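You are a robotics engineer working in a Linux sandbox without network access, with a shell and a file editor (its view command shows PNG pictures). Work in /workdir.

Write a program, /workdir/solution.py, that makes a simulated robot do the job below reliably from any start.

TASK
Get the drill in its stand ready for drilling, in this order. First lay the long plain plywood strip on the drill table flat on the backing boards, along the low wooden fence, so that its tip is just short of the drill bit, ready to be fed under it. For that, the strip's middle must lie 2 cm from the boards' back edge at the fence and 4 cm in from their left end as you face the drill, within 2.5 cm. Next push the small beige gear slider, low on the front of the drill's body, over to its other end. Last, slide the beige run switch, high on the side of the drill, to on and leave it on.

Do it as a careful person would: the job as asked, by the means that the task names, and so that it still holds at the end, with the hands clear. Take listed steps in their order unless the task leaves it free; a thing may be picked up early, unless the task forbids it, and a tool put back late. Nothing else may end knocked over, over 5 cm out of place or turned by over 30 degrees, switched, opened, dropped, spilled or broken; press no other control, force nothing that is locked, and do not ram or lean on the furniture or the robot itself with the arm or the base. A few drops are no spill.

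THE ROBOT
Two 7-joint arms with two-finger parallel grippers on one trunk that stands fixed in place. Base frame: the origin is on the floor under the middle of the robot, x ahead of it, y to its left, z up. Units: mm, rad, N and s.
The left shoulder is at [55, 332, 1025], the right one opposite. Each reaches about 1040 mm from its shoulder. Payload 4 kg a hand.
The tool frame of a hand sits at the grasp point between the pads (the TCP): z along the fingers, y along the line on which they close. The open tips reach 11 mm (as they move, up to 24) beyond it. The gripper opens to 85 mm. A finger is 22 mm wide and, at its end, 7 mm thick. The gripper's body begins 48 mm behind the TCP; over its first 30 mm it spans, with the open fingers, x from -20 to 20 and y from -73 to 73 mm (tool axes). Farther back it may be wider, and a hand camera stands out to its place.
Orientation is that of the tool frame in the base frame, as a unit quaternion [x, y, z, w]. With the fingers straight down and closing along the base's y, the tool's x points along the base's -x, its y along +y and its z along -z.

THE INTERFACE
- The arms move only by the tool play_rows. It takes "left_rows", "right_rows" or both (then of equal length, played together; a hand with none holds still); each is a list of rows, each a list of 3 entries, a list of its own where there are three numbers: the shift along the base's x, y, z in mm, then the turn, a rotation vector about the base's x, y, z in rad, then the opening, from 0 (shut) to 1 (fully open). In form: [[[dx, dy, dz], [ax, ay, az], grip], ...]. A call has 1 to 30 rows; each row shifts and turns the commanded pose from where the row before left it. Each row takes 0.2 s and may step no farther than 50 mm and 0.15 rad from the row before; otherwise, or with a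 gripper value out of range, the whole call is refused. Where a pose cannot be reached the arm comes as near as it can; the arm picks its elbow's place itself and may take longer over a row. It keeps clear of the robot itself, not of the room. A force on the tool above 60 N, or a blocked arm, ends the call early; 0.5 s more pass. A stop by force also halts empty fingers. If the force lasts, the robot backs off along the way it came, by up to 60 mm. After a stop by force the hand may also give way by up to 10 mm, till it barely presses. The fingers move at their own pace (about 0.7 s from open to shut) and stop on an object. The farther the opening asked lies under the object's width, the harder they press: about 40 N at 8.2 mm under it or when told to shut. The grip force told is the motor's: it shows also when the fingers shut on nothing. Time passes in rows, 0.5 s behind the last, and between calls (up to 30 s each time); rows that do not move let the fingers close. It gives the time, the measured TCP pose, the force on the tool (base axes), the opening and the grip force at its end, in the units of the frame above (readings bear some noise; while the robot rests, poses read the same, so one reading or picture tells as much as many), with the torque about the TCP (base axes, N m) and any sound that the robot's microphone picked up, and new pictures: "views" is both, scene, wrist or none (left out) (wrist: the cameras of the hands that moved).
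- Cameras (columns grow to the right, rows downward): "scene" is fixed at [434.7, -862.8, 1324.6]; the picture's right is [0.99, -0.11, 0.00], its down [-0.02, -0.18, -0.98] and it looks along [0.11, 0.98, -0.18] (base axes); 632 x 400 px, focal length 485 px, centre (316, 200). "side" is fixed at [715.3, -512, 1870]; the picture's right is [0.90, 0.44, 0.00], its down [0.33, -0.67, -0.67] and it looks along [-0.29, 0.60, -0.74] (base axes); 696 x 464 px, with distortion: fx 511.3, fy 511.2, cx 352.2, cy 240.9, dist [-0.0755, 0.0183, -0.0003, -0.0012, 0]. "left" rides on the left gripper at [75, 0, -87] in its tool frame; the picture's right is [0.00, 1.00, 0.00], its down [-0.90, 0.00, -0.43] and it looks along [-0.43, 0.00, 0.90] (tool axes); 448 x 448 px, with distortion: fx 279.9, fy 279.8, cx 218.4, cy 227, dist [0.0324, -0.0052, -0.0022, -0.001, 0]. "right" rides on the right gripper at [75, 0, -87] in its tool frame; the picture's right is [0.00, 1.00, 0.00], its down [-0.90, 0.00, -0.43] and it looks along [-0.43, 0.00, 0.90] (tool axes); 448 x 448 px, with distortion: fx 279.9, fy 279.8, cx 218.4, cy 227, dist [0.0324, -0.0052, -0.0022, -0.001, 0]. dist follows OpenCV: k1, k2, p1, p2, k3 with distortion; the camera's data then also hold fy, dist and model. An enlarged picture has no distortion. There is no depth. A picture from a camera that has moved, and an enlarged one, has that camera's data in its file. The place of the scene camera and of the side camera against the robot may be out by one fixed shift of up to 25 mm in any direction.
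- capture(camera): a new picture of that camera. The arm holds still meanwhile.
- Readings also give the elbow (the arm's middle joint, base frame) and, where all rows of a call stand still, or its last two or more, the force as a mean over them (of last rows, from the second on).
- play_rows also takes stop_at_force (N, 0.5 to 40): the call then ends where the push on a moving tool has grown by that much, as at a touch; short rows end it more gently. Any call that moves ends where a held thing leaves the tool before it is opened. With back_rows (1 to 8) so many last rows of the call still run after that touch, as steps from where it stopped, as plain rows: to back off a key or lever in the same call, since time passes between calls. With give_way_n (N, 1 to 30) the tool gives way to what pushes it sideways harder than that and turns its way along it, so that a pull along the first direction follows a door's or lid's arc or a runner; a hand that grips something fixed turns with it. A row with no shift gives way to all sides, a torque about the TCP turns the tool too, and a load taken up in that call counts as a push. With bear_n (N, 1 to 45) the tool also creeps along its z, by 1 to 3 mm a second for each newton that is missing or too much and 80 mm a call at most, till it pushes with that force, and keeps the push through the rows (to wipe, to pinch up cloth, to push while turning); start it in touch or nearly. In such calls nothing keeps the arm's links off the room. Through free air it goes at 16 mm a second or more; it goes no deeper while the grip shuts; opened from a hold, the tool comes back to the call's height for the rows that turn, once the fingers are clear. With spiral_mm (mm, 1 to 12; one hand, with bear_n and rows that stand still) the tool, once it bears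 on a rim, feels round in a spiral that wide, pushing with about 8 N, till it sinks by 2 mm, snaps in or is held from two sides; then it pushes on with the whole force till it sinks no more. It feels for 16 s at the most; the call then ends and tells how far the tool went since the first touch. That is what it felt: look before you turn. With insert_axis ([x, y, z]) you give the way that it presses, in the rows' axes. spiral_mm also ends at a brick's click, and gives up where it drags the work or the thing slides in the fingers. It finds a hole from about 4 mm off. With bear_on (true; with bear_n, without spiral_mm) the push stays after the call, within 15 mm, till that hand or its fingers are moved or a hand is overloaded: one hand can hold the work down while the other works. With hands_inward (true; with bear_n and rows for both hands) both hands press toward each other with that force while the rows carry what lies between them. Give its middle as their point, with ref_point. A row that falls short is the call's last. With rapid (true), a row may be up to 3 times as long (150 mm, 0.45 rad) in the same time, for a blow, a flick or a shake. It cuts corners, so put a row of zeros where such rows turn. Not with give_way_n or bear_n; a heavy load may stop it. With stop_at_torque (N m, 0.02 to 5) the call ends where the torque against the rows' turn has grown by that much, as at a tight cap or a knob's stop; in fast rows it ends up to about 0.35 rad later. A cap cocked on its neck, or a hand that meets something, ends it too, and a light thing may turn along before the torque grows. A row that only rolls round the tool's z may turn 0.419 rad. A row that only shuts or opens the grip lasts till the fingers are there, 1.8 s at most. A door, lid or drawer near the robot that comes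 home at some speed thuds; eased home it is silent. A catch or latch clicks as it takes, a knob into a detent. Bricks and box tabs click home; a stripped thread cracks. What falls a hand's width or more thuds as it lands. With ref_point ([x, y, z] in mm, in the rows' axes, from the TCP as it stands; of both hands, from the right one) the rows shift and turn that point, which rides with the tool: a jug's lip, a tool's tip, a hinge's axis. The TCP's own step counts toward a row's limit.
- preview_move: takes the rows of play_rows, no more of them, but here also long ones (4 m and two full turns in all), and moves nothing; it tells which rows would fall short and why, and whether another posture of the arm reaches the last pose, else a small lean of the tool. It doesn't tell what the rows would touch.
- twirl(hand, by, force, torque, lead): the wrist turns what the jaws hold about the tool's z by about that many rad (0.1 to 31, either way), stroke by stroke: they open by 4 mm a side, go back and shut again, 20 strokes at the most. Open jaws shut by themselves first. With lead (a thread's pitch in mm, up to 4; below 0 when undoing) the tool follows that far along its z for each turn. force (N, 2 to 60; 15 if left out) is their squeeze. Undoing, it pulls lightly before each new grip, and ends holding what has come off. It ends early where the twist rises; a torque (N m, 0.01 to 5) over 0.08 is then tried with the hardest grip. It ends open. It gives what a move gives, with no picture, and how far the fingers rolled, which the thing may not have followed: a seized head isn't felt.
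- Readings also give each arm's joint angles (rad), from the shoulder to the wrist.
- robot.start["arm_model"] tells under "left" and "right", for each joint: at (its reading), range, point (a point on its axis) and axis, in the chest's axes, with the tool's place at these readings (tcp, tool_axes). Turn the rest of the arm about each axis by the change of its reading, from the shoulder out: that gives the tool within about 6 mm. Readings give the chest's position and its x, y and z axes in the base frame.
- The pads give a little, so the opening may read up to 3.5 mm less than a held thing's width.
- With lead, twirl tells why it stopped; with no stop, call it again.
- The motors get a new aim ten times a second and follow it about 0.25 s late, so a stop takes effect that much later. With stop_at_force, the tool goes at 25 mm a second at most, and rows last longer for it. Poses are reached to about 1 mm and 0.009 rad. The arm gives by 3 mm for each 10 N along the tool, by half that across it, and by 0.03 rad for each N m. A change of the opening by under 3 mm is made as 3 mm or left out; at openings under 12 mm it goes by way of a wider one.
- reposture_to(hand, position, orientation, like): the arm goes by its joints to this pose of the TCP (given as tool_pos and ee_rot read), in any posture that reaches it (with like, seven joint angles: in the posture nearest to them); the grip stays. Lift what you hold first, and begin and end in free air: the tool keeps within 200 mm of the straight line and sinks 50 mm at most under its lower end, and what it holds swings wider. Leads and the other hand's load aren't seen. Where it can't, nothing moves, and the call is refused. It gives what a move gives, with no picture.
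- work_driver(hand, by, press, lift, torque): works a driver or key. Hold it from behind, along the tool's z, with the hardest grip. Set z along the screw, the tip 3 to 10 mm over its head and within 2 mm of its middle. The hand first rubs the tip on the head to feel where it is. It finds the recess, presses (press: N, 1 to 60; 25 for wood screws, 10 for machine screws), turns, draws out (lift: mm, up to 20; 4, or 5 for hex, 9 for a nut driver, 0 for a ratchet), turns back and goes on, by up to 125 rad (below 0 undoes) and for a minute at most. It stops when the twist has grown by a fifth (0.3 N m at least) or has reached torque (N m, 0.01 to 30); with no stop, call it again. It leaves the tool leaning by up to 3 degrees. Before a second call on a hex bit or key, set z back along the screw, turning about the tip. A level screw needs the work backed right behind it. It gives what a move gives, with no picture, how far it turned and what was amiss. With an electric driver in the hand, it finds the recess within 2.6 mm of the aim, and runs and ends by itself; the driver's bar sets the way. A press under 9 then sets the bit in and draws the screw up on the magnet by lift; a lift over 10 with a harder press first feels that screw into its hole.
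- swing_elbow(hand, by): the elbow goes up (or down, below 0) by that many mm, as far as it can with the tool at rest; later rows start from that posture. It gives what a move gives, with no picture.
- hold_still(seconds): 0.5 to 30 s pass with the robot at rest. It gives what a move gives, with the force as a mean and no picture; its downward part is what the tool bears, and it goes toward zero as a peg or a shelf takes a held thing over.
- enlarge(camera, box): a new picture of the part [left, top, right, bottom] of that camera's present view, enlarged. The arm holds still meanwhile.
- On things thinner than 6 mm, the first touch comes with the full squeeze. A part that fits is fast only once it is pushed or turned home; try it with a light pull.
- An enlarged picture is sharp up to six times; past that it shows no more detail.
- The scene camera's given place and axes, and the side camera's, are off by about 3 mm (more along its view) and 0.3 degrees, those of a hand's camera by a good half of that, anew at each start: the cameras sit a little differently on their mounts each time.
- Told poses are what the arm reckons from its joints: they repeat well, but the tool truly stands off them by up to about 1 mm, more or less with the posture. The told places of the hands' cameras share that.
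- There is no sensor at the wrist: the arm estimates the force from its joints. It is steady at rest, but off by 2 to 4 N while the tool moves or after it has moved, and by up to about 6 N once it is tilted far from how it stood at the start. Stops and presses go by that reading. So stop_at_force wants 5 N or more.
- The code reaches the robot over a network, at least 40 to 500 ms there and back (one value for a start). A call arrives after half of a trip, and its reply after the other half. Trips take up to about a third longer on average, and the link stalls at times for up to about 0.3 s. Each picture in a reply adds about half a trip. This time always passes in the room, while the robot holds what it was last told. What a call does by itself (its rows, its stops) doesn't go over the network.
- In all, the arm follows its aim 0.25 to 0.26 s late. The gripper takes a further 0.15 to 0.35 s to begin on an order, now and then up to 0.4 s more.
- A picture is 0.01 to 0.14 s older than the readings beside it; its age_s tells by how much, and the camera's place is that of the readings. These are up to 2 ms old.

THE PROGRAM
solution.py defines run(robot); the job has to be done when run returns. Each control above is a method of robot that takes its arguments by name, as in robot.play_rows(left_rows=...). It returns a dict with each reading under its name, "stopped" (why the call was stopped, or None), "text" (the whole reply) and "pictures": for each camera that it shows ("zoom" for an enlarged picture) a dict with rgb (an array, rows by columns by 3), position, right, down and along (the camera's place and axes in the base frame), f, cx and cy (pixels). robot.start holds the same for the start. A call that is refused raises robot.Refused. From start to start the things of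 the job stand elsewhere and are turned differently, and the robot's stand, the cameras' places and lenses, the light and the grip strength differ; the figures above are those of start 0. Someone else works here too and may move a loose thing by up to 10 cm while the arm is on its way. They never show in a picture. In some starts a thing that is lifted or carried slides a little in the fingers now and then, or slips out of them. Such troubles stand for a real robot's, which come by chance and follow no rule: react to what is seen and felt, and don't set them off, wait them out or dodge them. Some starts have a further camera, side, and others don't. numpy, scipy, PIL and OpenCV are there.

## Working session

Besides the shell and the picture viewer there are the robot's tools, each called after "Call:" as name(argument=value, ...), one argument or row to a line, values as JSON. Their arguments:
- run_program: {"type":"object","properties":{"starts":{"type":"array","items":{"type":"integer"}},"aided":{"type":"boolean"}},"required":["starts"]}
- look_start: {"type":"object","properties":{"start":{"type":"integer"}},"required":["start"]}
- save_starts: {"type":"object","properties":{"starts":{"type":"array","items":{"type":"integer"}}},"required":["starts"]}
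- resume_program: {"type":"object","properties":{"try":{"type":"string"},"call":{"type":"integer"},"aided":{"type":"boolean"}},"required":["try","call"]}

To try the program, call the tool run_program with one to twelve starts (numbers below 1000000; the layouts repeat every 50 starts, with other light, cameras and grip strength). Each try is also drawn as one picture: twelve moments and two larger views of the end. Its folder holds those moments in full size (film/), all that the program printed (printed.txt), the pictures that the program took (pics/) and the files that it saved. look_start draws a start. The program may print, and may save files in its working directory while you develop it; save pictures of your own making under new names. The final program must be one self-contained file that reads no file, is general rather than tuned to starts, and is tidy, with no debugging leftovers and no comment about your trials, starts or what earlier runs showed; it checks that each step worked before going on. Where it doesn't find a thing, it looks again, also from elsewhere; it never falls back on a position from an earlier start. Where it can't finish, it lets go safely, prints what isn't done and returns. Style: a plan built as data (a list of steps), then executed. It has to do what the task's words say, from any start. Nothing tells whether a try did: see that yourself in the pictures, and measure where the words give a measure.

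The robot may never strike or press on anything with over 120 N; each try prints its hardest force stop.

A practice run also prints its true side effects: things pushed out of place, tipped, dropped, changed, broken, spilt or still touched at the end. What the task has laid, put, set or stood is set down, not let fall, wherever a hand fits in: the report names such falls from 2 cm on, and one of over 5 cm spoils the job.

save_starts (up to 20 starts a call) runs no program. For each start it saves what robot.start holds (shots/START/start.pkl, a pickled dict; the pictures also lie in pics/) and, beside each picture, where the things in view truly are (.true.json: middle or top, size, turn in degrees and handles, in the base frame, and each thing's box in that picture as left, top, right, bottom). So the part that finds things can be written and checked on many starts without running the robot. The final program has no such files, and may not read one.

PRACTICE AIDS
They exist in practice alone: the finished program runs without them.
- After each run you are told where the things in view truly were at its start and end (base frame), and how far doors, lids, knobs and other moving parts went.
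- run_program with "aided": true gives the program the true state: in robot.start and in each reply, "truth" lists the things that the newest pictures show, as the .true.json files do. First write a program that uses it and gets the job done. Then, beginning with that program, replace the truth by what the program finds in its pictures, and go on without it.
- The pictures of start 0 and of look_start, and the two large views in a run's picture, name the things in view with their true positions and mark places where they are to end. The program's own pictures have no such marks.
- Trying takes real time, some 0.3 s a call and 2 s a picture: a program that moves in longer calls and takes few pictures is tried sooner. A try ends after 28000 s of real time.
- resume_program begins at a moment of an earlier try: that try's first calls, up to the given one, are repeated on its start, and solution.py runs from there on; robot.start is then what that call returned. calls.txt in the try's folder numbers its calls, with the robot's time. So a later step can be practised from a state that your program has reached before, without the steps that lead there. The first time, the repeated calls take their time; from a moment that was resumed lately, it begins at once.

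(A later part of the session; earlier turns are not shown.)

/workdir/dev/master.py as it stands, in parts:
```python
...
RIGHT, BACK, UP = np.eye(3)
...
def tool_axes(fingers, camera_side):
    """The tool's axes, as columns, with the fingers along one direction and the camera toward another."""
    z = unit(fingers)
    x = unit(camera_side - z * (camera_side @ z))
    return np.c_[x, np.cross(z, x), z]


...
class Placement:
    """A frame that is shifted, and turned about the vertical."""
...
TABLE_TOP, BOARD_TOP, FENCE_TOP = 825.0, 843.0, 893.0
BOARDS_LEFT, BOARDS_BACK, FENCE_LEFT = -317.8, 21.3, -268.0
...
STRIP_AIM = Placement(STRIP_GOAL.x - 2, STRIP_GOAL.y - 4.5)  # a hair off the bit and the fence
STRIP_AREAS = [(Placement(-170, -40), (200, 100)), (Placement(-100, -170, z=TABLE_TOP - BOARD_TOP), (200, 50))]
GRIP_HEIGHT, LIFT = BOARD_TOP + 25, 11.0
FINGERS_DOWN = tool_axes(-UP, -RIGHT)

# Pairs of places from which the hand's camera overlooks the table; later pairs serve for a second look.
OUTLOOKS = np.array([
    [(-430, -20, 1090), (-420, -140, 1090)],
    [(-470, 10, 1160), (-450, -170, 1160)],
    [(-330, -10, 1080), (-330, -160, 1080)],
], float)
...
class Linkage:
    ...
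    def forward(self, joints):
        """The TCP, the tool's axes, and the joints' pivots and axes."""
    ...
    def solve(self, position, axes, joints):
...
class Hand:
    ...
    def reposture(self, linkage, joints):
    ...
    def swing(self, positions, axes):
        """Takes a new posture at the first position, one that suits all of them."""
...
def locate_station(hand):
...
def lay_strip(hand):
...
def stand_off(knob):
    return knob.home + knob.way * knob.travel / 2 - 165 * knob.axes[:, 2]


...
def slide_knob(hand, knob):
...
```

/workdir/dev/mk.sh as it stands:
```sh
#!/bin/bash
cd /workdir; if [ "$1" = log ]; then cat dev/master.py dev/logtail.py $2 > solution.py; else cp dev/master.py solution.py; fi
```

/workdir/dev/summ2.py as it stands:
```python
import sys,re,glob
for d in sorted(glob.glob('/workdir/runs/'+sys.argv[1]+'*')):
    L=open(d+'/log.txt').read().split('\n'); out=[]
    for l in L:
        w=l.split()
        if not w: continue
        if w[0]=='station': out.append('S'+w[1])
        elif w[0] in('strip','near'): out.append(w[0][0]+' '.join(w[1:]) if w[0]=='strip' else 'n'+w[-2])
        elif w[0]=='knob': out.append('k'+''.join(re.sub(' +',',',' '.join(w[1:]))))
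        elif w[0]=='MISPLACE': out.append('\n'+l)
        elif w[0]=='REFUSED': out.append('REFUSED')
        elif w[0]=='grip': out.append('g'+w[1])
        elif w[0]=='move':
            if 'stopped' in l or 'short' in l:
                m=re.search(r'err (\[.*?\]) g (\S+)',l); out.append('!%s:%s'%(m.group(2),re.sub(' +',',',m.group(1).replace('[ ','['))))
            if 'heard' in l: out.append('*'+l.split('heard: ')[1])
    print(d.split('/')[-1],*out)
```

```bash
cd /workdir; sed -i "s/        elif w\[0\]=='REFUSED'/        elif w[0]=='MISPLACE': out.append('\\\\n'+l)\n        elif w[0]=='REFUSED'/" dev/summ2.py; python dev/summ2.py 019
```

```text
019_start1 S5.8 S7.0 s(-149.0 -99.0 -0.40) z0/0.71 0.74 0.48 s(-61.0 -220.0 0.40) z-18/0.18 -0.04 0.21 g-25.0 n0.61 n0.58 S6.2 s(-279.0 -3.5 0.20) z0/0.82 0.72 0.42 s(-62.0 -220.0 0.60) z-18/0.19 -0.03 0.24 S5.9 s(-280.0 -3.5 0.20) z0/0.83 0.72 0.42 s(-61.0 -220.0 0.40) z-18/0.19 -0.03 0.22 g-25.0 
MISPLACE -290 -25 2 0 n0.59 n0.57 S7.4 s(-292.6 -26.3 1.80) z0/0.84 0.69 0.43 s(-61.0 -221.5 0.20) z-18/0.18 -0.02 0.22 g-25.0 n0.60 n0.58 S6.2 s(-280.0 -4.5 -0.20) z0/0.83 0.72 0.42 s(-62.0 -221.5 0.20) z-18/0.18 -0.02 0.22 S6.3 s(-280.0 -4.5 -0.20) z0/0.82 0.71 0.42 s(-62.0 -220.0 0.40) z-18/0.18 -0.05 0.21 g-25.0 
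MISPLACE -200 -60 -12 0 n0.61 n0.56 !8:[-0.1,1.2,3.,] !8:[-76.5,20.9,3.2] !8:[-36.4,8.2,2.8] !8:[-30.,7.3,13.8] S7.4 s(-248.1 -40.3 -1.60) z0/0.82 0.74 0.40 s(-62.0 -221.5 0.20) z-18/0.17 -0.03 0.22 g-55.0 n0.58 n0.55 S5.5 s(-279.0 -4.0 0.00) z0/0.82 0.72 0.42 s(-61.0 -221.5 0.00) z-18/0.17 -0.04 0.21 S6.2 s(-279.0 -4.0 0.00) z0/0.83 0.72 0.41 s(-62.0 -221.5 0.00) z-18/0.17 -0.04 0.22 g-25.0 
MISPLACE -120 -165 0 -18 n0.61 n0.57 S4.1 s(-60.0 -98.0 -0.40) z0/0.24 -0.03 0.47 s(-118.0 -167.0 0.20) z-18/0.66 0.62 0.48 g-25.0 n0.70 n0.66 !6:[0.3,0.3,4.8] S5.6 s(-280.0 -3.5 0.20) z0/0.82 0.71 0.42 s(-61.0 -221.5 0.20) z-18/0.17 -0.02 0.22 S5.9 s(-280.0 -4.0 0.00) z0/0.83 0.72 0.42 s(-62.0 -221.5 0.00) z-18/0.18 -0.04 0.22 g-25.0 
MISPLACE -190 -75 9 0 n0.59 n0.57 S7.1 s(-188.5 -76.4 9.20) z0/0.73 0.62 0.48 s(-61.0 -221.5 0.20) z-18/0.18 -0.01 0.22 g-25.0 n0.57 n0.53 !6:[0.1,0.2,5.3] S6.2 s(-280.0 -3.5 -0.20) z0/0.82 0.71 0.42 s(-62.0 -220.0 0.20) z-18/0.18 -0.04 0.21 S6.1 s(-280.0 -3.5 -0.20) z0/0.83 0.71 0.42 s(-62.0 -220.0 0.40) z-18/0.18 -0.05 0.22 g-25.0 
MISPLACE -255 -25 -3 0 n0.61 n0.57 S6.9 s(-256.4 -26.4 -3.20) z0/0.81 0.69 0.41 s(-61.0 -220.0 0.40) z-18/0.18 -0.04 0.22 g-45.0 n0.57 n0.56 S6.2 s(-280.0 -3.5 0.00) z0/0.83 0.71 0.42 s(-62.0 -222.0 0.00) z-18/0.17 -0.03 0.22 S6.1 s(-280.0 -4.0 0.00) z0/0.83 0.72 0.42 s(-61.0 -221.5 0.20) z-18/0.18 -0.01 0.22 g-25.0 
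MISPLACE -90 -70 0 0 n0.61 n0.57 S7.5 s(-89.0 -71.0 0.00) z0/0.56 0.64 0.48 s(-62.0 -220.0 0.20) z-18/0.18 -0.05 0.21 g-40.0 n0.62 n0.54 S6.2 s(-280.0 -3.5 -0.40) z0/0.84 0.72 0.42 s(-62.0 -221.5 0.00) z-18/0.18 -0.03 0.22
019_start8 S4.3 S7.1 s(-149.0 -98.5 -0.20) z0/0.67 0.69 0.47 s(-117.0 -220.5 0.40) z-18/0.19 -0.03 0.21 g-25.0 n0.59 n0.57 S7.2 s(-280.0 -0.5 -0.40) z0/0.78 0.69 0.39 s(-117.0 -220.5 0.00) z-18/0.19 -0.03 0.20 S7.2 s(-280.0 -1.0 -0.40) z0/0.77 0.69 0.39 s(-116.0 -220.5 0.40) z-18/0.19 -0.02 0.20 g-25.0 
MISPLACE -290 -25 2 0 n0.60 n0.58 S6.9 s(-291.6 -24.2 2.20) z0/0.79 0.65 0.41 s(-115.0 -220.5 0.40) z-18/0.18 -0.03 0.20 g-25.0 n0.58 n0.59 S7.0 s(-281.0 -1.0 -0.40) z0/0.78 0.70 0.39 s(-115.0 -220.5 0.40) z-18/0.19 -0.02 0.21 S7.2 s(-281.0 -0.5 -0.40) z0/0.78 0.69 0.39 s(-116.0 -220.0 0.20) z-18/0.18 -0.03 0.19 g-25.0 
MISPLACE -200 -60 -12 0 n0.60 n0.57 S7.1 s(-199.5 -58.8 -12.00) z0/0.69 0.59 0.43 s(-57.1 -127.0 -12.00) z-18/0.22 -0.02 0.40 g-25.0 n0.44 n0.38 S6.8 s(-279.0 -1.0 -0.40) z0/0.78 0.70 0.39 s(-115.0 -220.0 0.00) z-18/0.19 -0.02 0.21 S7.2 s(-279.0 -0.5 -0.40) z0/0.78 0.70 0.39 s(-116.0 -220.5 0.20) z-18/0.18 -0.02 0.20 g-25.0 
MISPLACE -120 -165 0 -18 n0.60 n0.57 S4.0 s(-60.0 -95.5 -0.20) z0/0.23 -0.01 0.45 s(-118.0 -164.5 0.40) z-18/0.62 0.57 0.47 g-25.0 n0.68 n0.62 !8:[66.8,-46.2,2.8] S7.4 s(-218.9 -93.2 -0.80) z0/0.73 0.67 0.40 s(-117.0 -220.5 0.40) z-18/0.19 -0.03 0.20 g-25.0 n0.59 n0.57 S7.0 s(-280.0 -1.0 0.00) z0/0.78 0.70 0.39 s(-115.0 -220.0 0.20) z-18/0.18 -0.03 0.21 S7.1 s(-280.0 -1.0 0.00) z0/0.78 0.69 0.39 s(-116.0 -220.5 0.20) z-18/0.18 -0.02 0.19 g-25.0 
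MISPLACE -190 -75 9 0 n0.60 n0.57 S7.4 s(-189.9 -74.0 9.00) z0/0.67 0.53 0.45 s(-116.0 -220.5 0.40) z-18/0.18 -0.02 0.20 g-25.0 n0.55 n0.49 S7.2 s(-282.0 -0.5 0.00) z0/0.78 0.69 0.39 s(-116.0 -220.0 0.00) z-18/0.18 -0.03 0.21 S7.1 s(-282.0 -0.5 0.00) z0/0.79 0.69 0.39 s(-115.0 -220.5 0.40) z-18/0.18 -0.02 0.21 g-25.0 
MISPLACE -255 -25 -3 0 n0.60 n0.57 S7.1 s(-258.1 -21.4 -3.40) z0/0.75 0.64 0.39 s(-116.0 -220.5 0.40) z-18/0.18 -0.04 0.19 g-45.0 n0.58 n0.55 S6.7 s(-281.0 -1.0 -0.40) z0/0.78 0.69 0.39 s(-116.0 -220.5 0.40) z-18/0.19 -0.02 0.21 S6.4 s(-280.0 -1.0 -0.40) z0/0.79 0.70 0.39 s(-115.0 -220.5 0.40) z-18/0.19 -0.02 0.21 g-25.0 
MISPLACE -90 -70 0 0 n0.60 n0.58 S6.8 s(-90.0 -68.5 -0.60) z0/0.53 0.58 0.47 s(-115.0 -220.5 0.40) z-18/0.18 -0.04 0.21 g-40.0 n0.61 n0.50 !6:[-0.9,1.,4.8] S7.1 s(-280.0 -0.5 0.00) z0/0.76 0.68 0.39 s(-116.0 -220.5 0.20) z-18/0.19 -0.03 0.20
```

```bash
cd /workdir/dev; cat > harness2.py <<'E'

PLAN = [PLAN[0], PLAN[2], PLAN[3], PLAN[3], PLAN[3], PLAN[4], PLAN[4]]
E
./mk.sh log dev/harness2.py; sed -n '320,660p' master.py; awk 'length>120{print FILENAME": "FNR}' master.py
```

```text
    alongs = np.arange(-reach - 25, knob.travel + reach + 25, cell)
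    acrosses = np.arange(-reach - 25, reach + 25, cell)
    grid = plane(knob.home, knob.way, alongs, across, acrosses)
    grey = view.colours(grid).mean(-1)
    grey = np.nan_to_num(grey - np.median(np.nan_to_num(grey)))
    share = length * width / ((length + 16) * (width + 16))
    contrast = (box_mean(grey, length, width) - box_mean(grey, length + 16, width + 16)) / (1 - share)
    contrast *= (np.abs(alongs - knob.travel / 2) < knob.travel / 2 + reach)[:, None] & (np.abs(acrosses) < reach)
    best = np.unravel_index(contrast.argmax(), contrast.shape)
    return grid[best] if contrast[best] > 0.5 else None


# Moving

def room_to_station(points):
    """How far points keep from the drill in its stand, from the table, and from the wall behind them."""
    x, y, z = points.T
    beside = np.hypot(x, y - np.clip(y, 0, 190)) - 60
    above = z - 1300 - 5 * np.maximum(y - 90, 0)
    stand = np.hypot(np.maximum(beside, 0), np.maximum(above, 0))
    return np.min([stand, z - FENCE_TOP, 300 - y])


class Linkage:
    """The arm's kinematics in the station frame, to choose postures by."""

    HAND_POINTS = np.array([(0, 0, 10), (0, 55, -20), (0, -55, -20), (85, 0, -87)], float)
    MAST = np.array([-65.0, 0, 0])  # from the chest

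    def __init__(self, start, station):
        model, chest = start["arm_model"][HAND], np.array(start["chest axes"])
        self.rest, self.limits = np.array(model["at"]), np.array(model["range"]).T
        self.pivots = station.inner(np.array(model["point"]) @ chest + start["chest position"])
        self.spindles = np.array([unit(axis) for axis in model["axis"]]) @ chest @ station.axes
        self.tcp = station.inner(np.array(model["tcp"]) @ chest + start["chest position"])
        self.tool = (np.array(model["tool_axes"]) @ chest @ station.axes).T
        self.mast = station.inner(self.MAST @ chest + start["chest position"])

    def forward(self, joints):
        """The TCP, the tool's axes, and the joints' pivots and axes."""
        turn, shift, pivots, spindles = np.eye(3), np.zeros(3), [], []
        turns = Rotation.from_rotvec(self.spindles * (joints - self.rest)[:, None]).as_matrix()
        for pivot, spindle, joint_turn in zip(self.pivots, self.spindles, turns):
            pivots.append(turn @ pivot + shift)
            spindles.append(turn @ spindle)
            turn = turn @ joint_turn
            shift = pivots[-1] - turn @ pivot
        return turn @ self.tcp + shift, turn @ self.tool, np.array(pivots), np.array(spindles)

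    def solve(self, position, axes, joints):
        for _ in range(50):
            tcp, tool, pivots, spindles = self.forward(joints)
            error = np.r_[(position - tcp) / 300, turn_between(tool, axes)]
            if np.linalg.norm(error) < 2e-3:
                return joints
            jacobian = np.vstack([np.cross(spindles, tcp - pivots).T / 300, spindles.T])
            change = jacobian.T @ np.linalg.solve(jacobian @ jacobian.T + 1e-3 * np.eye(6), error)
            joints = joints + change * min(1, 0.4 / np.abs(change).max())
            joints = np.clip((joints + np.pi) % (2 * np.pi) - np.pi, *self.limits)
        return None

    def clearance(self, joints):
        """How far the arm and the hand keep from the station and from the robot's mast."""
        tcp, tool, pivots, _ = self.forward(joints)
        links = np.vstack([np.linspace(pivots[3], pivots[5], 5), np.linspace(pivots[5], tcp - 60 * tool[:, 2], 4)])
        to_mast = np.linalg.norm((links - self.mast)[:, :2], axis=1).min()
        return min(room_to_station(links) - 60, room_to_station(self.HAND_POINTS @ tool.T + tcp) - 25, to_mast - 110)

    def stages(self, now, goal):
        """Postures on the way from one to another, with the TCP on the straight line."""
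        line = np.linspace(self.forward(now)[0], self.forward(goal)[0], 4)
        return [self.solve(tcp, self.forward(joints)[1], joints) for tcp, joints in zip(line, np.linspace(now, goal, 4))]

    def routes(self, now, positions, axes):
        """Safe ways to a posture at the first position that has room to go on to the others, best first."""
        rated = []
        for seed in np.clip(now + np.random.default_rng(0).normal(0, 1, (100, 7)), *self.limits):
            goal = self.solve(positions[0], axes, seed)
            if goal is None or any(np.abs(goal - route[-1]).max() < 0.1 for _, route in rated):
                continue
            route, work = self.stages(now, goal), [goal] + [self.solve(spot, axes, goal) for spot in positions[1:]]
            if any(joints is None for joints in route + work):
                continue
            route, work = np.array(route), np.array(work)
            margin = min((work - self.limits[0]).min(), (self.limits[1] - work).min(), np.abs(work[:, 5]).min())
            elbow = min(self.forward(joints)[2][3, 2] for joints in work) - self.pivots[1, 2]
            clearance = min(map(self.clearance, np.vstack(np.linspace(route[:-1], route[1:], 7))))
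            if elbow > 50 and clearance > 25:
                comfort = 2 * min(margin, 0.5) + min(clearance, 60) / 60 + min(elbow, 250) / 500
                rated.append((comfort - np.linalg.norm(np.diff(route, axis=0), axis=1).sum() / 10, route[1:]))
        return [route for _, route in sorted(rated, key=score_of, reverse=True)]


class Hand:
    """The working hand, moved in the station frame (the base frame until the station is found)."""

    def __init__(self, robot):
        self.robot = robot
        self.reading = robot.start
        self.station = Placement()
        self.opening = 85.0
        self.loaded = False

    @property
    def position(self):
        return self.station.inner(self.reading[HAND + "_tool_pos"])

    @property
    def axes(self):
        return self.station.axes.T @ Rotation.from_quat(self.reading[HAND + "_ee_rot"]).as_matrix()

    @property
    def holds_strip(self):
        return self.loaded and abs(self.reading[HAND + "_gripper_width"] - STRIP_WIDTH) < 5

    def play(self, count=1, shift=(0, 0, 0), turn=(0, 0, 0), **options):
        row = [[float(x) for x in shift], [float(x) for x in turn], self.opening / 85]
        self.reading = self.robot.play_rows(**{HAND + "_rows": [row] * count}, **options)

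    def move(self, position, axes=None, step=35.0, guard=None):
        """Goes straight to a pose; with a guard, only until it pushes that hard. Tells whether it got there."""
        shift = self.station.axes @ (position - self.position)
        turn = self.station.axes @ turn_between(self.axes, self.axes if axes is None else axes)
        count = int(np.ceil(max(np.linalg.norm(shift) / step, np.linalg.norm(turn) / min(step / 200, 0.12), 1)))
        options = {"stop_at_force": guard} if guard else {}
        for done in range(0, count, 30):
            self.play(min(count - done, 30), shift / count, turn / count, **options)
            if self.reading["stopped"]:
                return False
        return np.linalg.norm(position - self.position) < 8

    def travel(self, position, axes=None, step=35.0):
        """A move through free air, which has to arrive."""
        if not self.move(position, axes, step):
            raise Unfinished(self.reading["stopped"] or "a place is out of the arm's reach")

    def reposture(self, linkage, joints):
        position, axes, _, _ = linkage.forward(joints)
        try:
            self.reading = self.robot.reposture_to(
                hand=HAND, position=self.station.outer(position).tolist(), like=joints.tolist(),
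                orientation=Rotation.from_matrix(self.station.axes @ axes).as_quat().tolist())
        except self.robot.Refused:
            return False
        if self.reading["stopped"]:
            raise Unfinished(self.reading["stopped"])
        return True

    def swing(self, positions, axes):
        """Takes a new posture at the first position, one that suits all of them."""
        linkage, refused = Linkage(self.robot.start, self.station), []
        for _ in range(8):
            routes = linkage.routes(np.array(self.reading[HAND + "_joint angles"]), positions, axes)
            routes = [route for route in routes if all(np.abs(route[-1] - goal).max() > 0.3 for goal in refused)]
            if not routes:
                break
            if all(self.reposture(linkage, joints) for joints in routes[0]):
                return
            refused.append(routes[0][-1])
        raise Unfinished("the arm has no safe posture for it")

    def set_opening(self, opening):
        self.opening = opening
        self.play()

    def look(self):
        self.play(views="wrist")
        return self.reading


# The steps

def searching_views(hand):
    """The hands' pictures at the start, then more from higher up with the hand turned this way and that."""
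    yield [View(hand.reading, hand=side) for side in ("left", "right")]
    above, axes = hand.position + 120 * UP, hand.axes
    for yaw in np.radians([0, 45, 90, -45, -90]):
        hand.move(above, turned(yaw) @ axes)
        yield [View(hand.look())]


def locate_station(hand):
    for views in searching_views(hand):
        fits = [fit_station(views, guess) for view in views for guess in guess_station(view)]
        agreement, station = max(fits, key=score_of)
        if agreement > 4:
            hand.station = station
            hand.swing([*OUTLOOKS[0][::-1], (-170, -100, GRIP_HEIGHT), (-300, 0, GRIP_HEIGHT)], FINGERS_DOWN)
            return
    raise Unfinished("the drill table is nowhere to be seen")


def park_idle_arm(hand):
    """Swings the right arm outward about its shoulder, since the left wrist needs its place before the drill."""
    shoulder = np.add(hand.robot.start["arm_model"]["right"]["point"][0], hand.reading["chest position"])
    pivot = shoulder - hand.reading["right_tool_pos"]
    hand.reading = hand.robot.play_rows(right_rows=[[[0, 0, 0], [0, 0, -0.1], 1]] * 9, ref_point=pivot.tolist())
    if hand.reading["stopped"]:
        raise Unfinished(hand.reading["stopped"])


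def survey(hand):
    """Looks down on the table from two sides, corrects the station's placement and gives the strip's."""
    hand.opening = 85.0
    for outlooks in OUTLOOKS:
        readings = []
        for outlook in outlooks:
            hand.travel(outlook, FINGERS_DOWN)
            readings.append(hand.look())
        agreement, station = fit_station([View(reading) for reading in readings], hand.station)
        if agreement > 2.5:
            hand.station = station
            strip = find_strip([View(reading, station) for reading in readings])
            if strip:
                return strip
    raise Unfinished("the strip is not to be seen on the drill table")


def strip_in_place(strip, tolerance, degrees):
    return np.linalg.norm(strip.origin - STRIP_GOAL.origin) < tolerance and abs(strip.yaw) < np.radians(degrees)


def choose_grip(strip):
    """The grip nearest to the strip's middle, in its own frame, that keeps the hand off the fence and the drill."""
    footprint = lattice((-20, 20), np.linspace(-60, 60, 13), (0,))
    for along in range(-25, -240, -5):
        grip = np.array([along, 0, GRIP_HEIGHT])
        x, y, _ = strip.outer(footprint + grip).T
        if x.max() < -105 and np.all((x < FENCE_LEFT - 10) | (y < BOARDS_BACK - 6)):
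            return grip
    raise Unfinished("there is no room to grip the strip")


def take_strip(hand, strip, grip):
    """Grips the strip, unless it is no longer where it was seen."""
    spot, axes = strip.outer(grip), strip.axes @ FINGERS_DOWN
    hand.opening = STRIP_WIDTH + 26
    hand.travel(spot + 90 * UP, axes)
    for height in (25, 0):
        if not hand.move(spot + height * UP, axes, step=5, guard=8):
            return False
        if not strip_still_at(View(hand.look(), hand.station), strip):
            return False
    hand.set_opening(STRIP_WIDTH - 13)
    hand.loaded = True
    return hand.holds_strip


def carry_strip(hand, strip, grip):
    """Carries the strip low over the boards, its tip round the bit. Ends early at a touch or a slip."""
    short = STRIP_AIM.x - 10
    route = [
        (Placement(strip.x, strip.y, strip.yaw), LIFT),
        (Placement(strip.x, strip.y, min(strip.yaw, 0)), LIFT),
        (Placement(short, np.clip(strip.y, -45, STRIP_AIM.y)), LIFT),
        (Placement(short, STRIP_AIM.y), LIFT),
        (STRIP_AIM, 4),
    ]
    for placement, height in route:
        spot = placement.outer(grip) + height * UP
        way = spot - hand.position
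        arrived = hand.move(spot, placement.axes @ FINGERS_DOWN, step=5, guard=8)
        if not hand.holds_strip:
            return
        if not arrived:
            hand.move(hand.position - 4 * unit(way), step=2)
            return


def let_go(hand):
    """Sets down the strip if it is in the fingers, opens them and draws the hand back along them."""
    if hand.holds_strip:
        hand.move(np.array([*hand.position[:2], GRIP_HEIGHT - 1]), step=1.5, guard=6)
    if hand.loaded:
        hand.set_opening(STRIP_WIDTH + 16)
        hand.loaded = False
    hand.move(hand.position - 80 * hand.axes[:, 2], step=15)


def lay_strip(hand):
    strip = survey(hand)
    for attempt in range(8):
        if strip_in_place(strip, *((11, 1.5) if attempt < 3 else (18, 3))):
            return
        grip = choose_grip(strip)
        if take_strip(hand, strip, grip):
            carry_strip(hand, strip, grip)
        let_go(hand)
        strip = survey(hand)
    if not strip_in_place(strip, 22, 5):
        raise Unfinished("the strip does not come to lie along the fence")


def stand_off(knob):
    return knob.home + knob.way * knob.travel / 2 - 165 * knob.axes[:, 2]


def sight_knob(hand, knob):
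    for aside in ((0, 0, 0), (0, 25, 30), (-20, -25, 30)):
        hand.travel(stand_off(knob) + knob.axes @ aside, knob.axes)
        face = find_knob(View(hand.look(), hand.station), knob)
        if face is not None:
            return face
    raise Unfinished("the knob is not to be seen")


def push_knob(hand, knob, face, way, distance, dip):
    """Feels for the knob's face with the fingertips, dips them in behind the knob and pushes it to its stop."""
    out, gap = knob.outward, 6
    tips = (SHUT_TIPS - knob.edge) @ knob.axes.T
    over = face + 3 * UP - knob.axes @ knob.edge - out * (tips @ out).min()
    hand.travel(over + 30 * out, knob.axes, step=20)
    hand.move(over + 10 * out, knob.axes, step=4, guard=8)
    if not hand.move(over - 15 * out, knob.axes, step=1.2, guard=6):
        over += out * ((hand.position - over) @ out)
        behind = over - way * (gap + knob.size[0] / 2 + (tips @ way).max() + 3 * UP @ way)
        hand.move(over + 5 * out, knob.axes, step=4)
        hand.move(behind + 5 * out, knob.axes, step=5, guard=8)
        if not hand.move(behind - dip * out, knob.axes, step=1.5, guard=6):
            dip = (behind - hand.position) @ out - 1.5
            hand.move(behind - dip * out, knob.axes)
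        hand.move(behind - dip * out + (gap + distance + 4) * way, knob.axes, step=1.5, guard=12)
        hand.move(hand.position - 8 * way + 2 * out, step=4)
    hand.move(hand.position + 30 * out, step=10)


def slide_knob(hand, knob):
    ends = [knob.home + knob.way * along - knob.axes @ knob.edge for along in (-25, knob.travel)]
    hand.swing([stand_off(knob) - 40 * knob.axes[:, 2], *ends], knob.axes)
    hand.set_opening(0.0)
    first = face = sight_knob(hand, knob)
    at_second_end = (first - knob.home) @ knob.way > knob.travel / 2
    if at_second_end and not knob.either_end:
        return
    way = -knob.way if at_second_end else knob.way
    for dip in (6, 7.5, 10, 10):
        push_knob(hand, knob, face, way, knob.travel - (face - first) @ way, dip)
        face = sight_knob(hand, knob)
        if (face - first) @ way > knob.travel - 2.5:
            return
    raise Unfinished("the knob does not reach its end")
master.py: 391
```

Call:
run_program(
  starts=[6,26],
)

```text
start 6: the program ran to its end; ended at 140 s after 78 calls; force stops 0; side effects: none; picture: runs/020_start6/film.png
truly, at the start (base frame, mm): plywood strip middle [550.0, 190.0, 850.0], turned -57.0 degrees; support board middle [547.0, 289.0, 834.0], turned -57.0 degrees; gear slider middle [691.0, 84.0, 1091.0], slid to -0.0 (shut 0.0, open 22.0); drill run switch middle [685.0, 146.0, 1236.0], slid to 0.0 (shut 0.0, open 16.0); electric drill middle [739.0, 163.0, 1120.0], slid to -0.0 (shut 0.0, open 48.0); orange clamp lever middle [772.0, 257.0, 1104.0], turned to -0.0 degrees (shut 0.0, open 80.0); drill trigger middle [748.0, 179.0, 1243.0], slid to -0.0 (shut 0.0, open 7.0); chuck sleeve middle [713.0, 120.0, 990.0], turned to 0.0 degrees (shut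 0.0, open 180.0); drill chuck middle [713.0, 120.0, 981.0], turned to 0.0 degrees (shut 0.0, open 360.0); clear case lid middle [138.0, 696.0, 1015.0], turned to 0.0 degrees (shut 0.0, open 120.0)
truly, at the end (base frame, mm): plywood strip middle [550.0, 190.0, 850.0], turned -57.0 degrees; support board middle [547.0, 289.0, 834.0], turned -57.0 degrees; gear slider middle [691.0, 84.0, 1113.0], slid to 22.0 (shut 0.0, open 22.0); drill run switch middle [694.0, 159.0, 1236.0], slid to 16.0 (shut 0.0, open 16.0); drill trigger middle [748.0, 179.0, 1243.0], slid to -0.0 (shut 0.0, open 7.0); electric drill middle [739.0, 163.0, 1120.0], slid to -0.0 (shut 0.0, open 48.0); orange clamp lever middle [772.0, 257.0, 1104.0], turned to -0.0 degrees (shut 0.0, open 80.0); chuck sleeve middle [713.0, 120.0, 990.0], turned to 0.0 degrees (shut 0.0, open 180.0); drill chuck middle [713.0, 120.0, 981.0], turned to 0.0 degrees (shut 0.0, open 360.0); feed lever middle [876.0, 159.0, 1098.0], turned to -0.0 degrees (shut 0.0, open 100.0); drill carriage middle [859.0, 245.0, 1035.0], slid to -0.0 (shut 0.0, open 27.0); drill bit middle [713.0, 120.0, 920.0], turned -90.0 degrees; clamp trigger middle [811.0, 39.0, 999.0], turned to -0.0 degrees (shut 0.0, open 14.0)
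truly, parts that move: gear slider slides from 0 (shut) to 22 (open) mm: -0 at the start, -0 to 22 on the way, 22 at the end; drill run switch slides from 0 (shut) to 16 (open) mm: 0 at the start, 0 to 16 on the way, 16 at the end; electric drill slides from 0 (shut) to 48 (open) mm: -0 at the start, -0 to -0 on the way, -0 at the end; orange clamp lever turns from 0 (shut) to 80 (open) degrees: -0 at the start, -0 to -0 on the way, -0 at the end; drill trigger slides from 0 (shut) to 7 (open) mm: -0 at the start, -0 to -0 on the way, -0 at the end; chuck sleeve turns from 0 (shut) to 180 (open) degrees: 0 at the start, 0 to 0 on the way, 0 at the end; drill chuck turns from 0 (shut) to 360 (open) degrees: 0 at the start, 0 to 0 on the way, 0 at the end; clear case lid turns from 0 (shut) to 120 (open) degrees: 0 at the start, 0 to 0 on the way, 0 at the end
Done: the strip lies along the fence, the gear slider is at its other end and the drill is on.

start 26: the program ran to its end; ended at 154 s after 78 calls; force stops 0; side effects: none; picture: runs/020_start26/film.png
truly, at the start (base frame, mm): plywood strip middle [325.0, 594.0, 850.0], turned -12.0 degrees; support board middle [253.0, 662.0, 834.0], turned -12.0 degrees; gear slider middle [500.0, 619.0, 1091.0], slid to -0.0 (shut 0.0, open 22.0); orange clamp lever middle [435.0, 799.0, 1104.0], turned to -0.0 degrees (shut 0.0, open 80.0); electric drill middle [478.0, 709.0, 1120.0], slid to -0.0 (shut 0.0, open 48.0); chuck sleeve middle [490.0, 660.0, 990.0], turned to 0.0 degrees (shut 0.0, open 180.0); drill chuck middle [490.0, 660.0, 981.0], turned to 0.0 degrees (shut 0.0, open 360.0); drill bit middle [490.0, 660.0, 920.0], turned -45.0 degrees; drill carriage middle [504.0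, 851.0, 1035.0], slid to -0.0 (shut 0.0, open 27.0); boom crank middle [440.0, 927.0, 978.0], turned to -0.0 degrees (shut 0.0, open 280.0); feed lever middle [577.0, 803.0, 1098.0], turned to -0.0 degrees (shut 0.0, open 100.0); drill fence middle [501.0, 727.0, 852.0], slid to 0.0 (shut 0.0, open 20.0); backing board middle [494.0, 611.0, 834.0], turned -12.0 degrees
truly, at the end (base frame, mm): plywood strip middle [325.0, 594.0, 850.0], turned -12.0 degrees; support board middle [253.0, 662.0, 834.0], turned -12.0 degrees; gear slider middle [500.0, 619.0, 1113.0], slid to 22.0 (shut 0.0, open 22.0); drill run switch middle [448.0, 674.0, 1236.0], slid to 16.0 (shut 0.0, open 16.0); drill trigger middle [473.0, 727.0, 1243.0], slid to -0.0 (shut 0.0, open 7.0); electric drill middle [478.0, 709.0, 1120.0], slid to -0.0 (shut 0.0, open 48.0); orange clamp lever middle [435.0, 799.0, 1104.0], turned to -0.0 degrees (shut 0.0, open 80.0); chuck sleeve middle [490.0, 660.0, 990.0], turned to 0.0 degrees (shut 0.0, open 180.0); drill chuck middle [490.0, 660.0, 981.0], turned to 0.0 degrees (shut 0.0, open 360.0); feed lever middle [577.0, 803.0, 1098.0], turned to -0.0 degrees (shut 0.0, open 100.0); drill carriage middle [504.0, 851.0, 1035.0], slid to -0.0 (shut 0.0, open 27.0); drill bit middle [490.0, 660.0, 920.0], turned -45.0 degrees; clamp trigger middle [617.0, 672.0, 999.0], turned to -0.0 degrees (shut 0.0, open 14.0)
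truly, parts that move: gear slider slides from 0 (shut) to 22 (open) mm: -0 at the start, -0 to 22 on the way, 22 at the end; orange clamp lever turns from 0 (shut) to 80 (open) degrees: -0 at the start, -0 to -0 on the way, -0 at the end; electric drill slides from 0 (shut) to 48 (open) mm: -0 at the start, -0 to -0 on the way, -0 at the end; chuck sleeve turns from 0 (shut) to 180 (open) degrees: 0 at the start, 0 to 0 on the way, 0 at the end; drill chuck turns from 0 (shut) to 360 (open) degrees: 0 at the start, 0 to 0 on the way, 0 at the end; drill carriage slides from 0 (shut) to 27 (open) mm: -0 at the start, -0 to -0 on the way, -0 at the end; boom crank turns from 0 (shut) to 280 (open) degrees: -0 at the start, -0 to -0 on the way, -0 at the end; feed lever turns from 0 (shut) to 100 (open) degrees: -0 at the start, -0 to -0 on the way, -0 at the end
Done: the strip lies along the fence, the gear slider is at its other end and the drill is on.
```

```bash
cd /workdir; python dev/summ2.py 020
```

```text
020_start26 S10.3 k[,0.,-2.] !6:[,7.6,-15.4,0.6] !12:[1.,0.1,-5.3] *click k[22.,-2.5] k[22.,-2.] !6:[,7.4,-15.6,-0.1] *click k[,0.,-2.5] k[,0.,-2.5] !6:[,7.4,-15.5,0.2] !12:[0.5,-0.5,-5.2] *click k[22.,-2.5] k[-1.,-0.5] !6:[-14.,-6.2,0.7] *click k[14.5,-0.5] k[14.5,-0.5]
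020_start6 S7.4 S2.1 k[3.5,2.,] !6:[4.6,-9.4,0.1] !12:[-0.3,0.5,-9.,] *click k[25.,2.] k[25.,2.] !6:[4.9,-9.4,-0.,] *click k[4.,2.] k[4.,2.5] !6:[4.4,-9.7,0.6] !12:[-0.7,-0.1,-9.6] *click k[25.,2.] k[1.,0.5] !6:[-12.7,-5.9,-0.1] *click k[17.,0.5] k[16.5,0.5]
```

```bash
cd /workdir/dev; python - <<'E'
s=open('master.py').read()
def sub(a,b):
    global s
    assert s.count(a)==1,(s.count(a),a)
    s=s.replace(a,b)
sub('''        line = np.linspace(self.forward(now)[0], self.forward(goal)[0], 4)
        return [self.solve(tcp, self.forward(joints)[1], joints) for tcp, joints in zip(line, np.linspace(now, goal, 4))]
''','''        line, blends = np.linspace(self.forward(now)[0], self.forward(goal)[0], 4), np.linspace(now, goal, 4)
        return [self.solve(tcp, self.forward(joints)[1], joints) for tcp, joints in zip(line, blends)]
''')
sub('''STRIP_AREAS = [(Placement(-170, -40), (200, 100)), (Placement(-100, -170, z=TABLE_TOP - BOARD_TOP), (200, 50))]
GRIP_HEIGHT, LIFT = BOARD_TOP + 25, 11.0
FINGERS_DOWN = tool_axes(-UP, -RIGHT)
''','''GRIP_HEIGHT, LIFT = BOARD_TOP + 25, 11.0
FINGERS_DOWN = tool_axes(-UP, -RIGHT)

# Middle and reach of the areas in which the strip's middle is sought: on the boards, and on the table before them.
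STRIP_AREAS = [(Placement(-170, -40), (200, 100)), (Placement(-100, -170, z=TABLE_TOP - BOARD_TOP), (200, 50))]
''')
sub('''def locate_station(hand):
''','''def locate_station(hand):
    """Finds the station and brings the hand over its table, in a posture that reaches down to the boards."""
''')
sub('''            hand.swing([*OUTLOOKS[0][::-1], (-170, -100, GRIP_HEIGHT), (-300, 0, GRIP_HEIGHT)], FINGERS_DOWN)
''','''            over_boards = [(-170, -100, GRIP_HEIGHT), (BOARDS_LEFT + 18, 0, GRIP_HEIGHT)]
            hand.swing([*OUTLOOKS[0][::-1], *over_boards], FINGERS_DOWN)
''')
sub('''def lay_strip(hand):
''','''def lay_strip(hand):
    """Takes the strip and lays it down, again after a slip, till the pictures show it in its place."""
''')
sub('''def stand_off(knob):
''','''def stand_off(knob):
    """Where the TCP stands for a look at the knob."""
''')
sub('''def slide_knob(hand, knob):
''','''def slide_knob(hand, knob):
    """Pushes the knob, again with the fingertips deeper if need be, till a picture shows it at its other end."""
''')
sub('''    def solve(self, position, axes, joints):
''','''    def solve(self, position, axes, joints):
        """Joints near the given ones that reach a pose, or None."""
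''')
sub('''    def reposture(self, linkage, joints):
''','''    def reposture(self, linkage, joints):
        """Goes to a posture by the joints. Tells whether the robot found a way there."""
''')
open('master.py','w').write(s)
E
./mk.sh; cd ..; awk 'length>120{print FILENAME": "FNR}' solution.py; python -m py_compile solution.py && python -m pyflakes solution.py 2>&1 | head; grep -n "open(\|print(\|truth\|_say" solution.py; wc -l solution.py; sed -n 1,135p solution.py | sed -n '8,20p;76,125p'; ls runs | sed 's/.*start//' | sort -nu | tr '\n' ' '
```

```text
python3.13: No module named pyflakes
688:            print(f"Not done ({trouble}): " + "; ".join(name for name, _, _ in PLAN[number:]) + ".")
690:    print("Done: the strip lies along the fence, the gear slider is at its other end and the drill is on.")
690 solution.py
from operator import itemgetter

import cv2
import numpy as np
from scipy.spatial.transform import Rotation

HAND = "left"
RIGHT, BACK, UP = np.eye(3)
score_of = itemgetter(0)


class Unfinished(Exception):
    """A step of the plan cannot be brought to its end."""
# The build of the station, the strip and the knobs

TABLE_TOP, BOARD_TOP, FENCE_TOP = 825.0, 843.0, 893.0
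BOARDS_LEFT, BOARDS_BACK, FENCE_LEFT = -317.8, 21.3, -268.0

# One end, other end, height. The brighter side lies to the left of the way from the one end to the other.
STATION_EDGES = [
    ((-277.7, -205.3), (222.3, -205.3), TABLE_TOP),                  # table: front
    ((222.3, -205.3), (222.3, -50), TABLE_TOP),                      # table: right
    ((-277.7, -120), (-277.7, -205.3), TABLE_TOP),                   # table: left, before the boards
    ((-277.7, 190), (-277.7, 60), TABLE_TOP),                        # table: left, behind the fence
    ((-127.5, -125), (-127.5, -205), TABLE_TOP),                     # left track: ruler
    ((-115.3, -205), (-115.3, -125), TABLE_TOP),                     # left track: slot
    ((-98.3, -125), (-98.3, -205), TABLE_TOP),
    ((124.5, -205), (124.5, -125), TABLE_TOP),                       # right track: slot
    ((141.0, -125), (141.0, -205), TABLE_TOP),
    ((BOARDS_LEFT, BOARDS_BACK), (BOARDS_LEFT, -115.7), BOARD_TOP),  # boards: left
    ((-150, BOARDS_BACK), (BOARDS_LEFT, BOARDS_BACK), BOARD_TOP),    # boards: back
]

STRIP_LENGTH, STRIP_WIDTH, STRIP_TOP = 533.0, 38.0, BOARD_TOP + 15
STRIP_GOAL = Placement(BOARDS_LEFT + 40, BOARDS_BACK - 20)
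STRIP_AIM = Placement(STRIP_GOAL.x - 2, STRIP_GOAL.y - 4.5)  # a hair off the bit and the fence
GRIP_HEIGHT, LIFT = BOARD_TOP + 25, 11.0
FINGERS_DOWN = tool_axes(-UP, -RIGHT)

# Middle and reach of the areas in which the strip's middle is sought: on the boards, and on the table before them.
STRIP_AREAS = [(Placement(-170, -40), (200, 100)), (Placement(-100, -170, z=TABLE_TOP - BOARD_TOP), (200, 50))]

# Pairs of places from which the hand's camera overlooks the table; later pairs serve for a second look.
OUTLOOKS = np.array([
    [(-430, -20, 1090), (-420, -140, 1090)],
    [(-470, 10, 1160), (-450, -170, 1160)],
    [(-330, -10, 1080), (-330, -160, 1080)],
], float)

DRILL_FRONT = unit([0.437, -0.899, 0])
DRILL_LEFT = np.cross(DRILL_FRONT, UP)


@dataclass(frozen=True)
class Knob:
    """A beige knob that slides on the drill's body, and how the shut fingers stand to push it."""
    home: np.ndarray       # middle of its face at the first end
    outward: np.ndarray
    way: np.ndarray        # from the first end to the second
    travel: float
    size: tuple            # along the way, across it
    either_end: bool       # whether it goes to whichever end it is not at, or always to the second
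    axes: np.ndarray       # of the tool
0 1 2 3 4 5 6 7 8 9 11 12 13 15 20 21 26 35 40 41 42 43 44 45 46 47 48 49 53 54 
```

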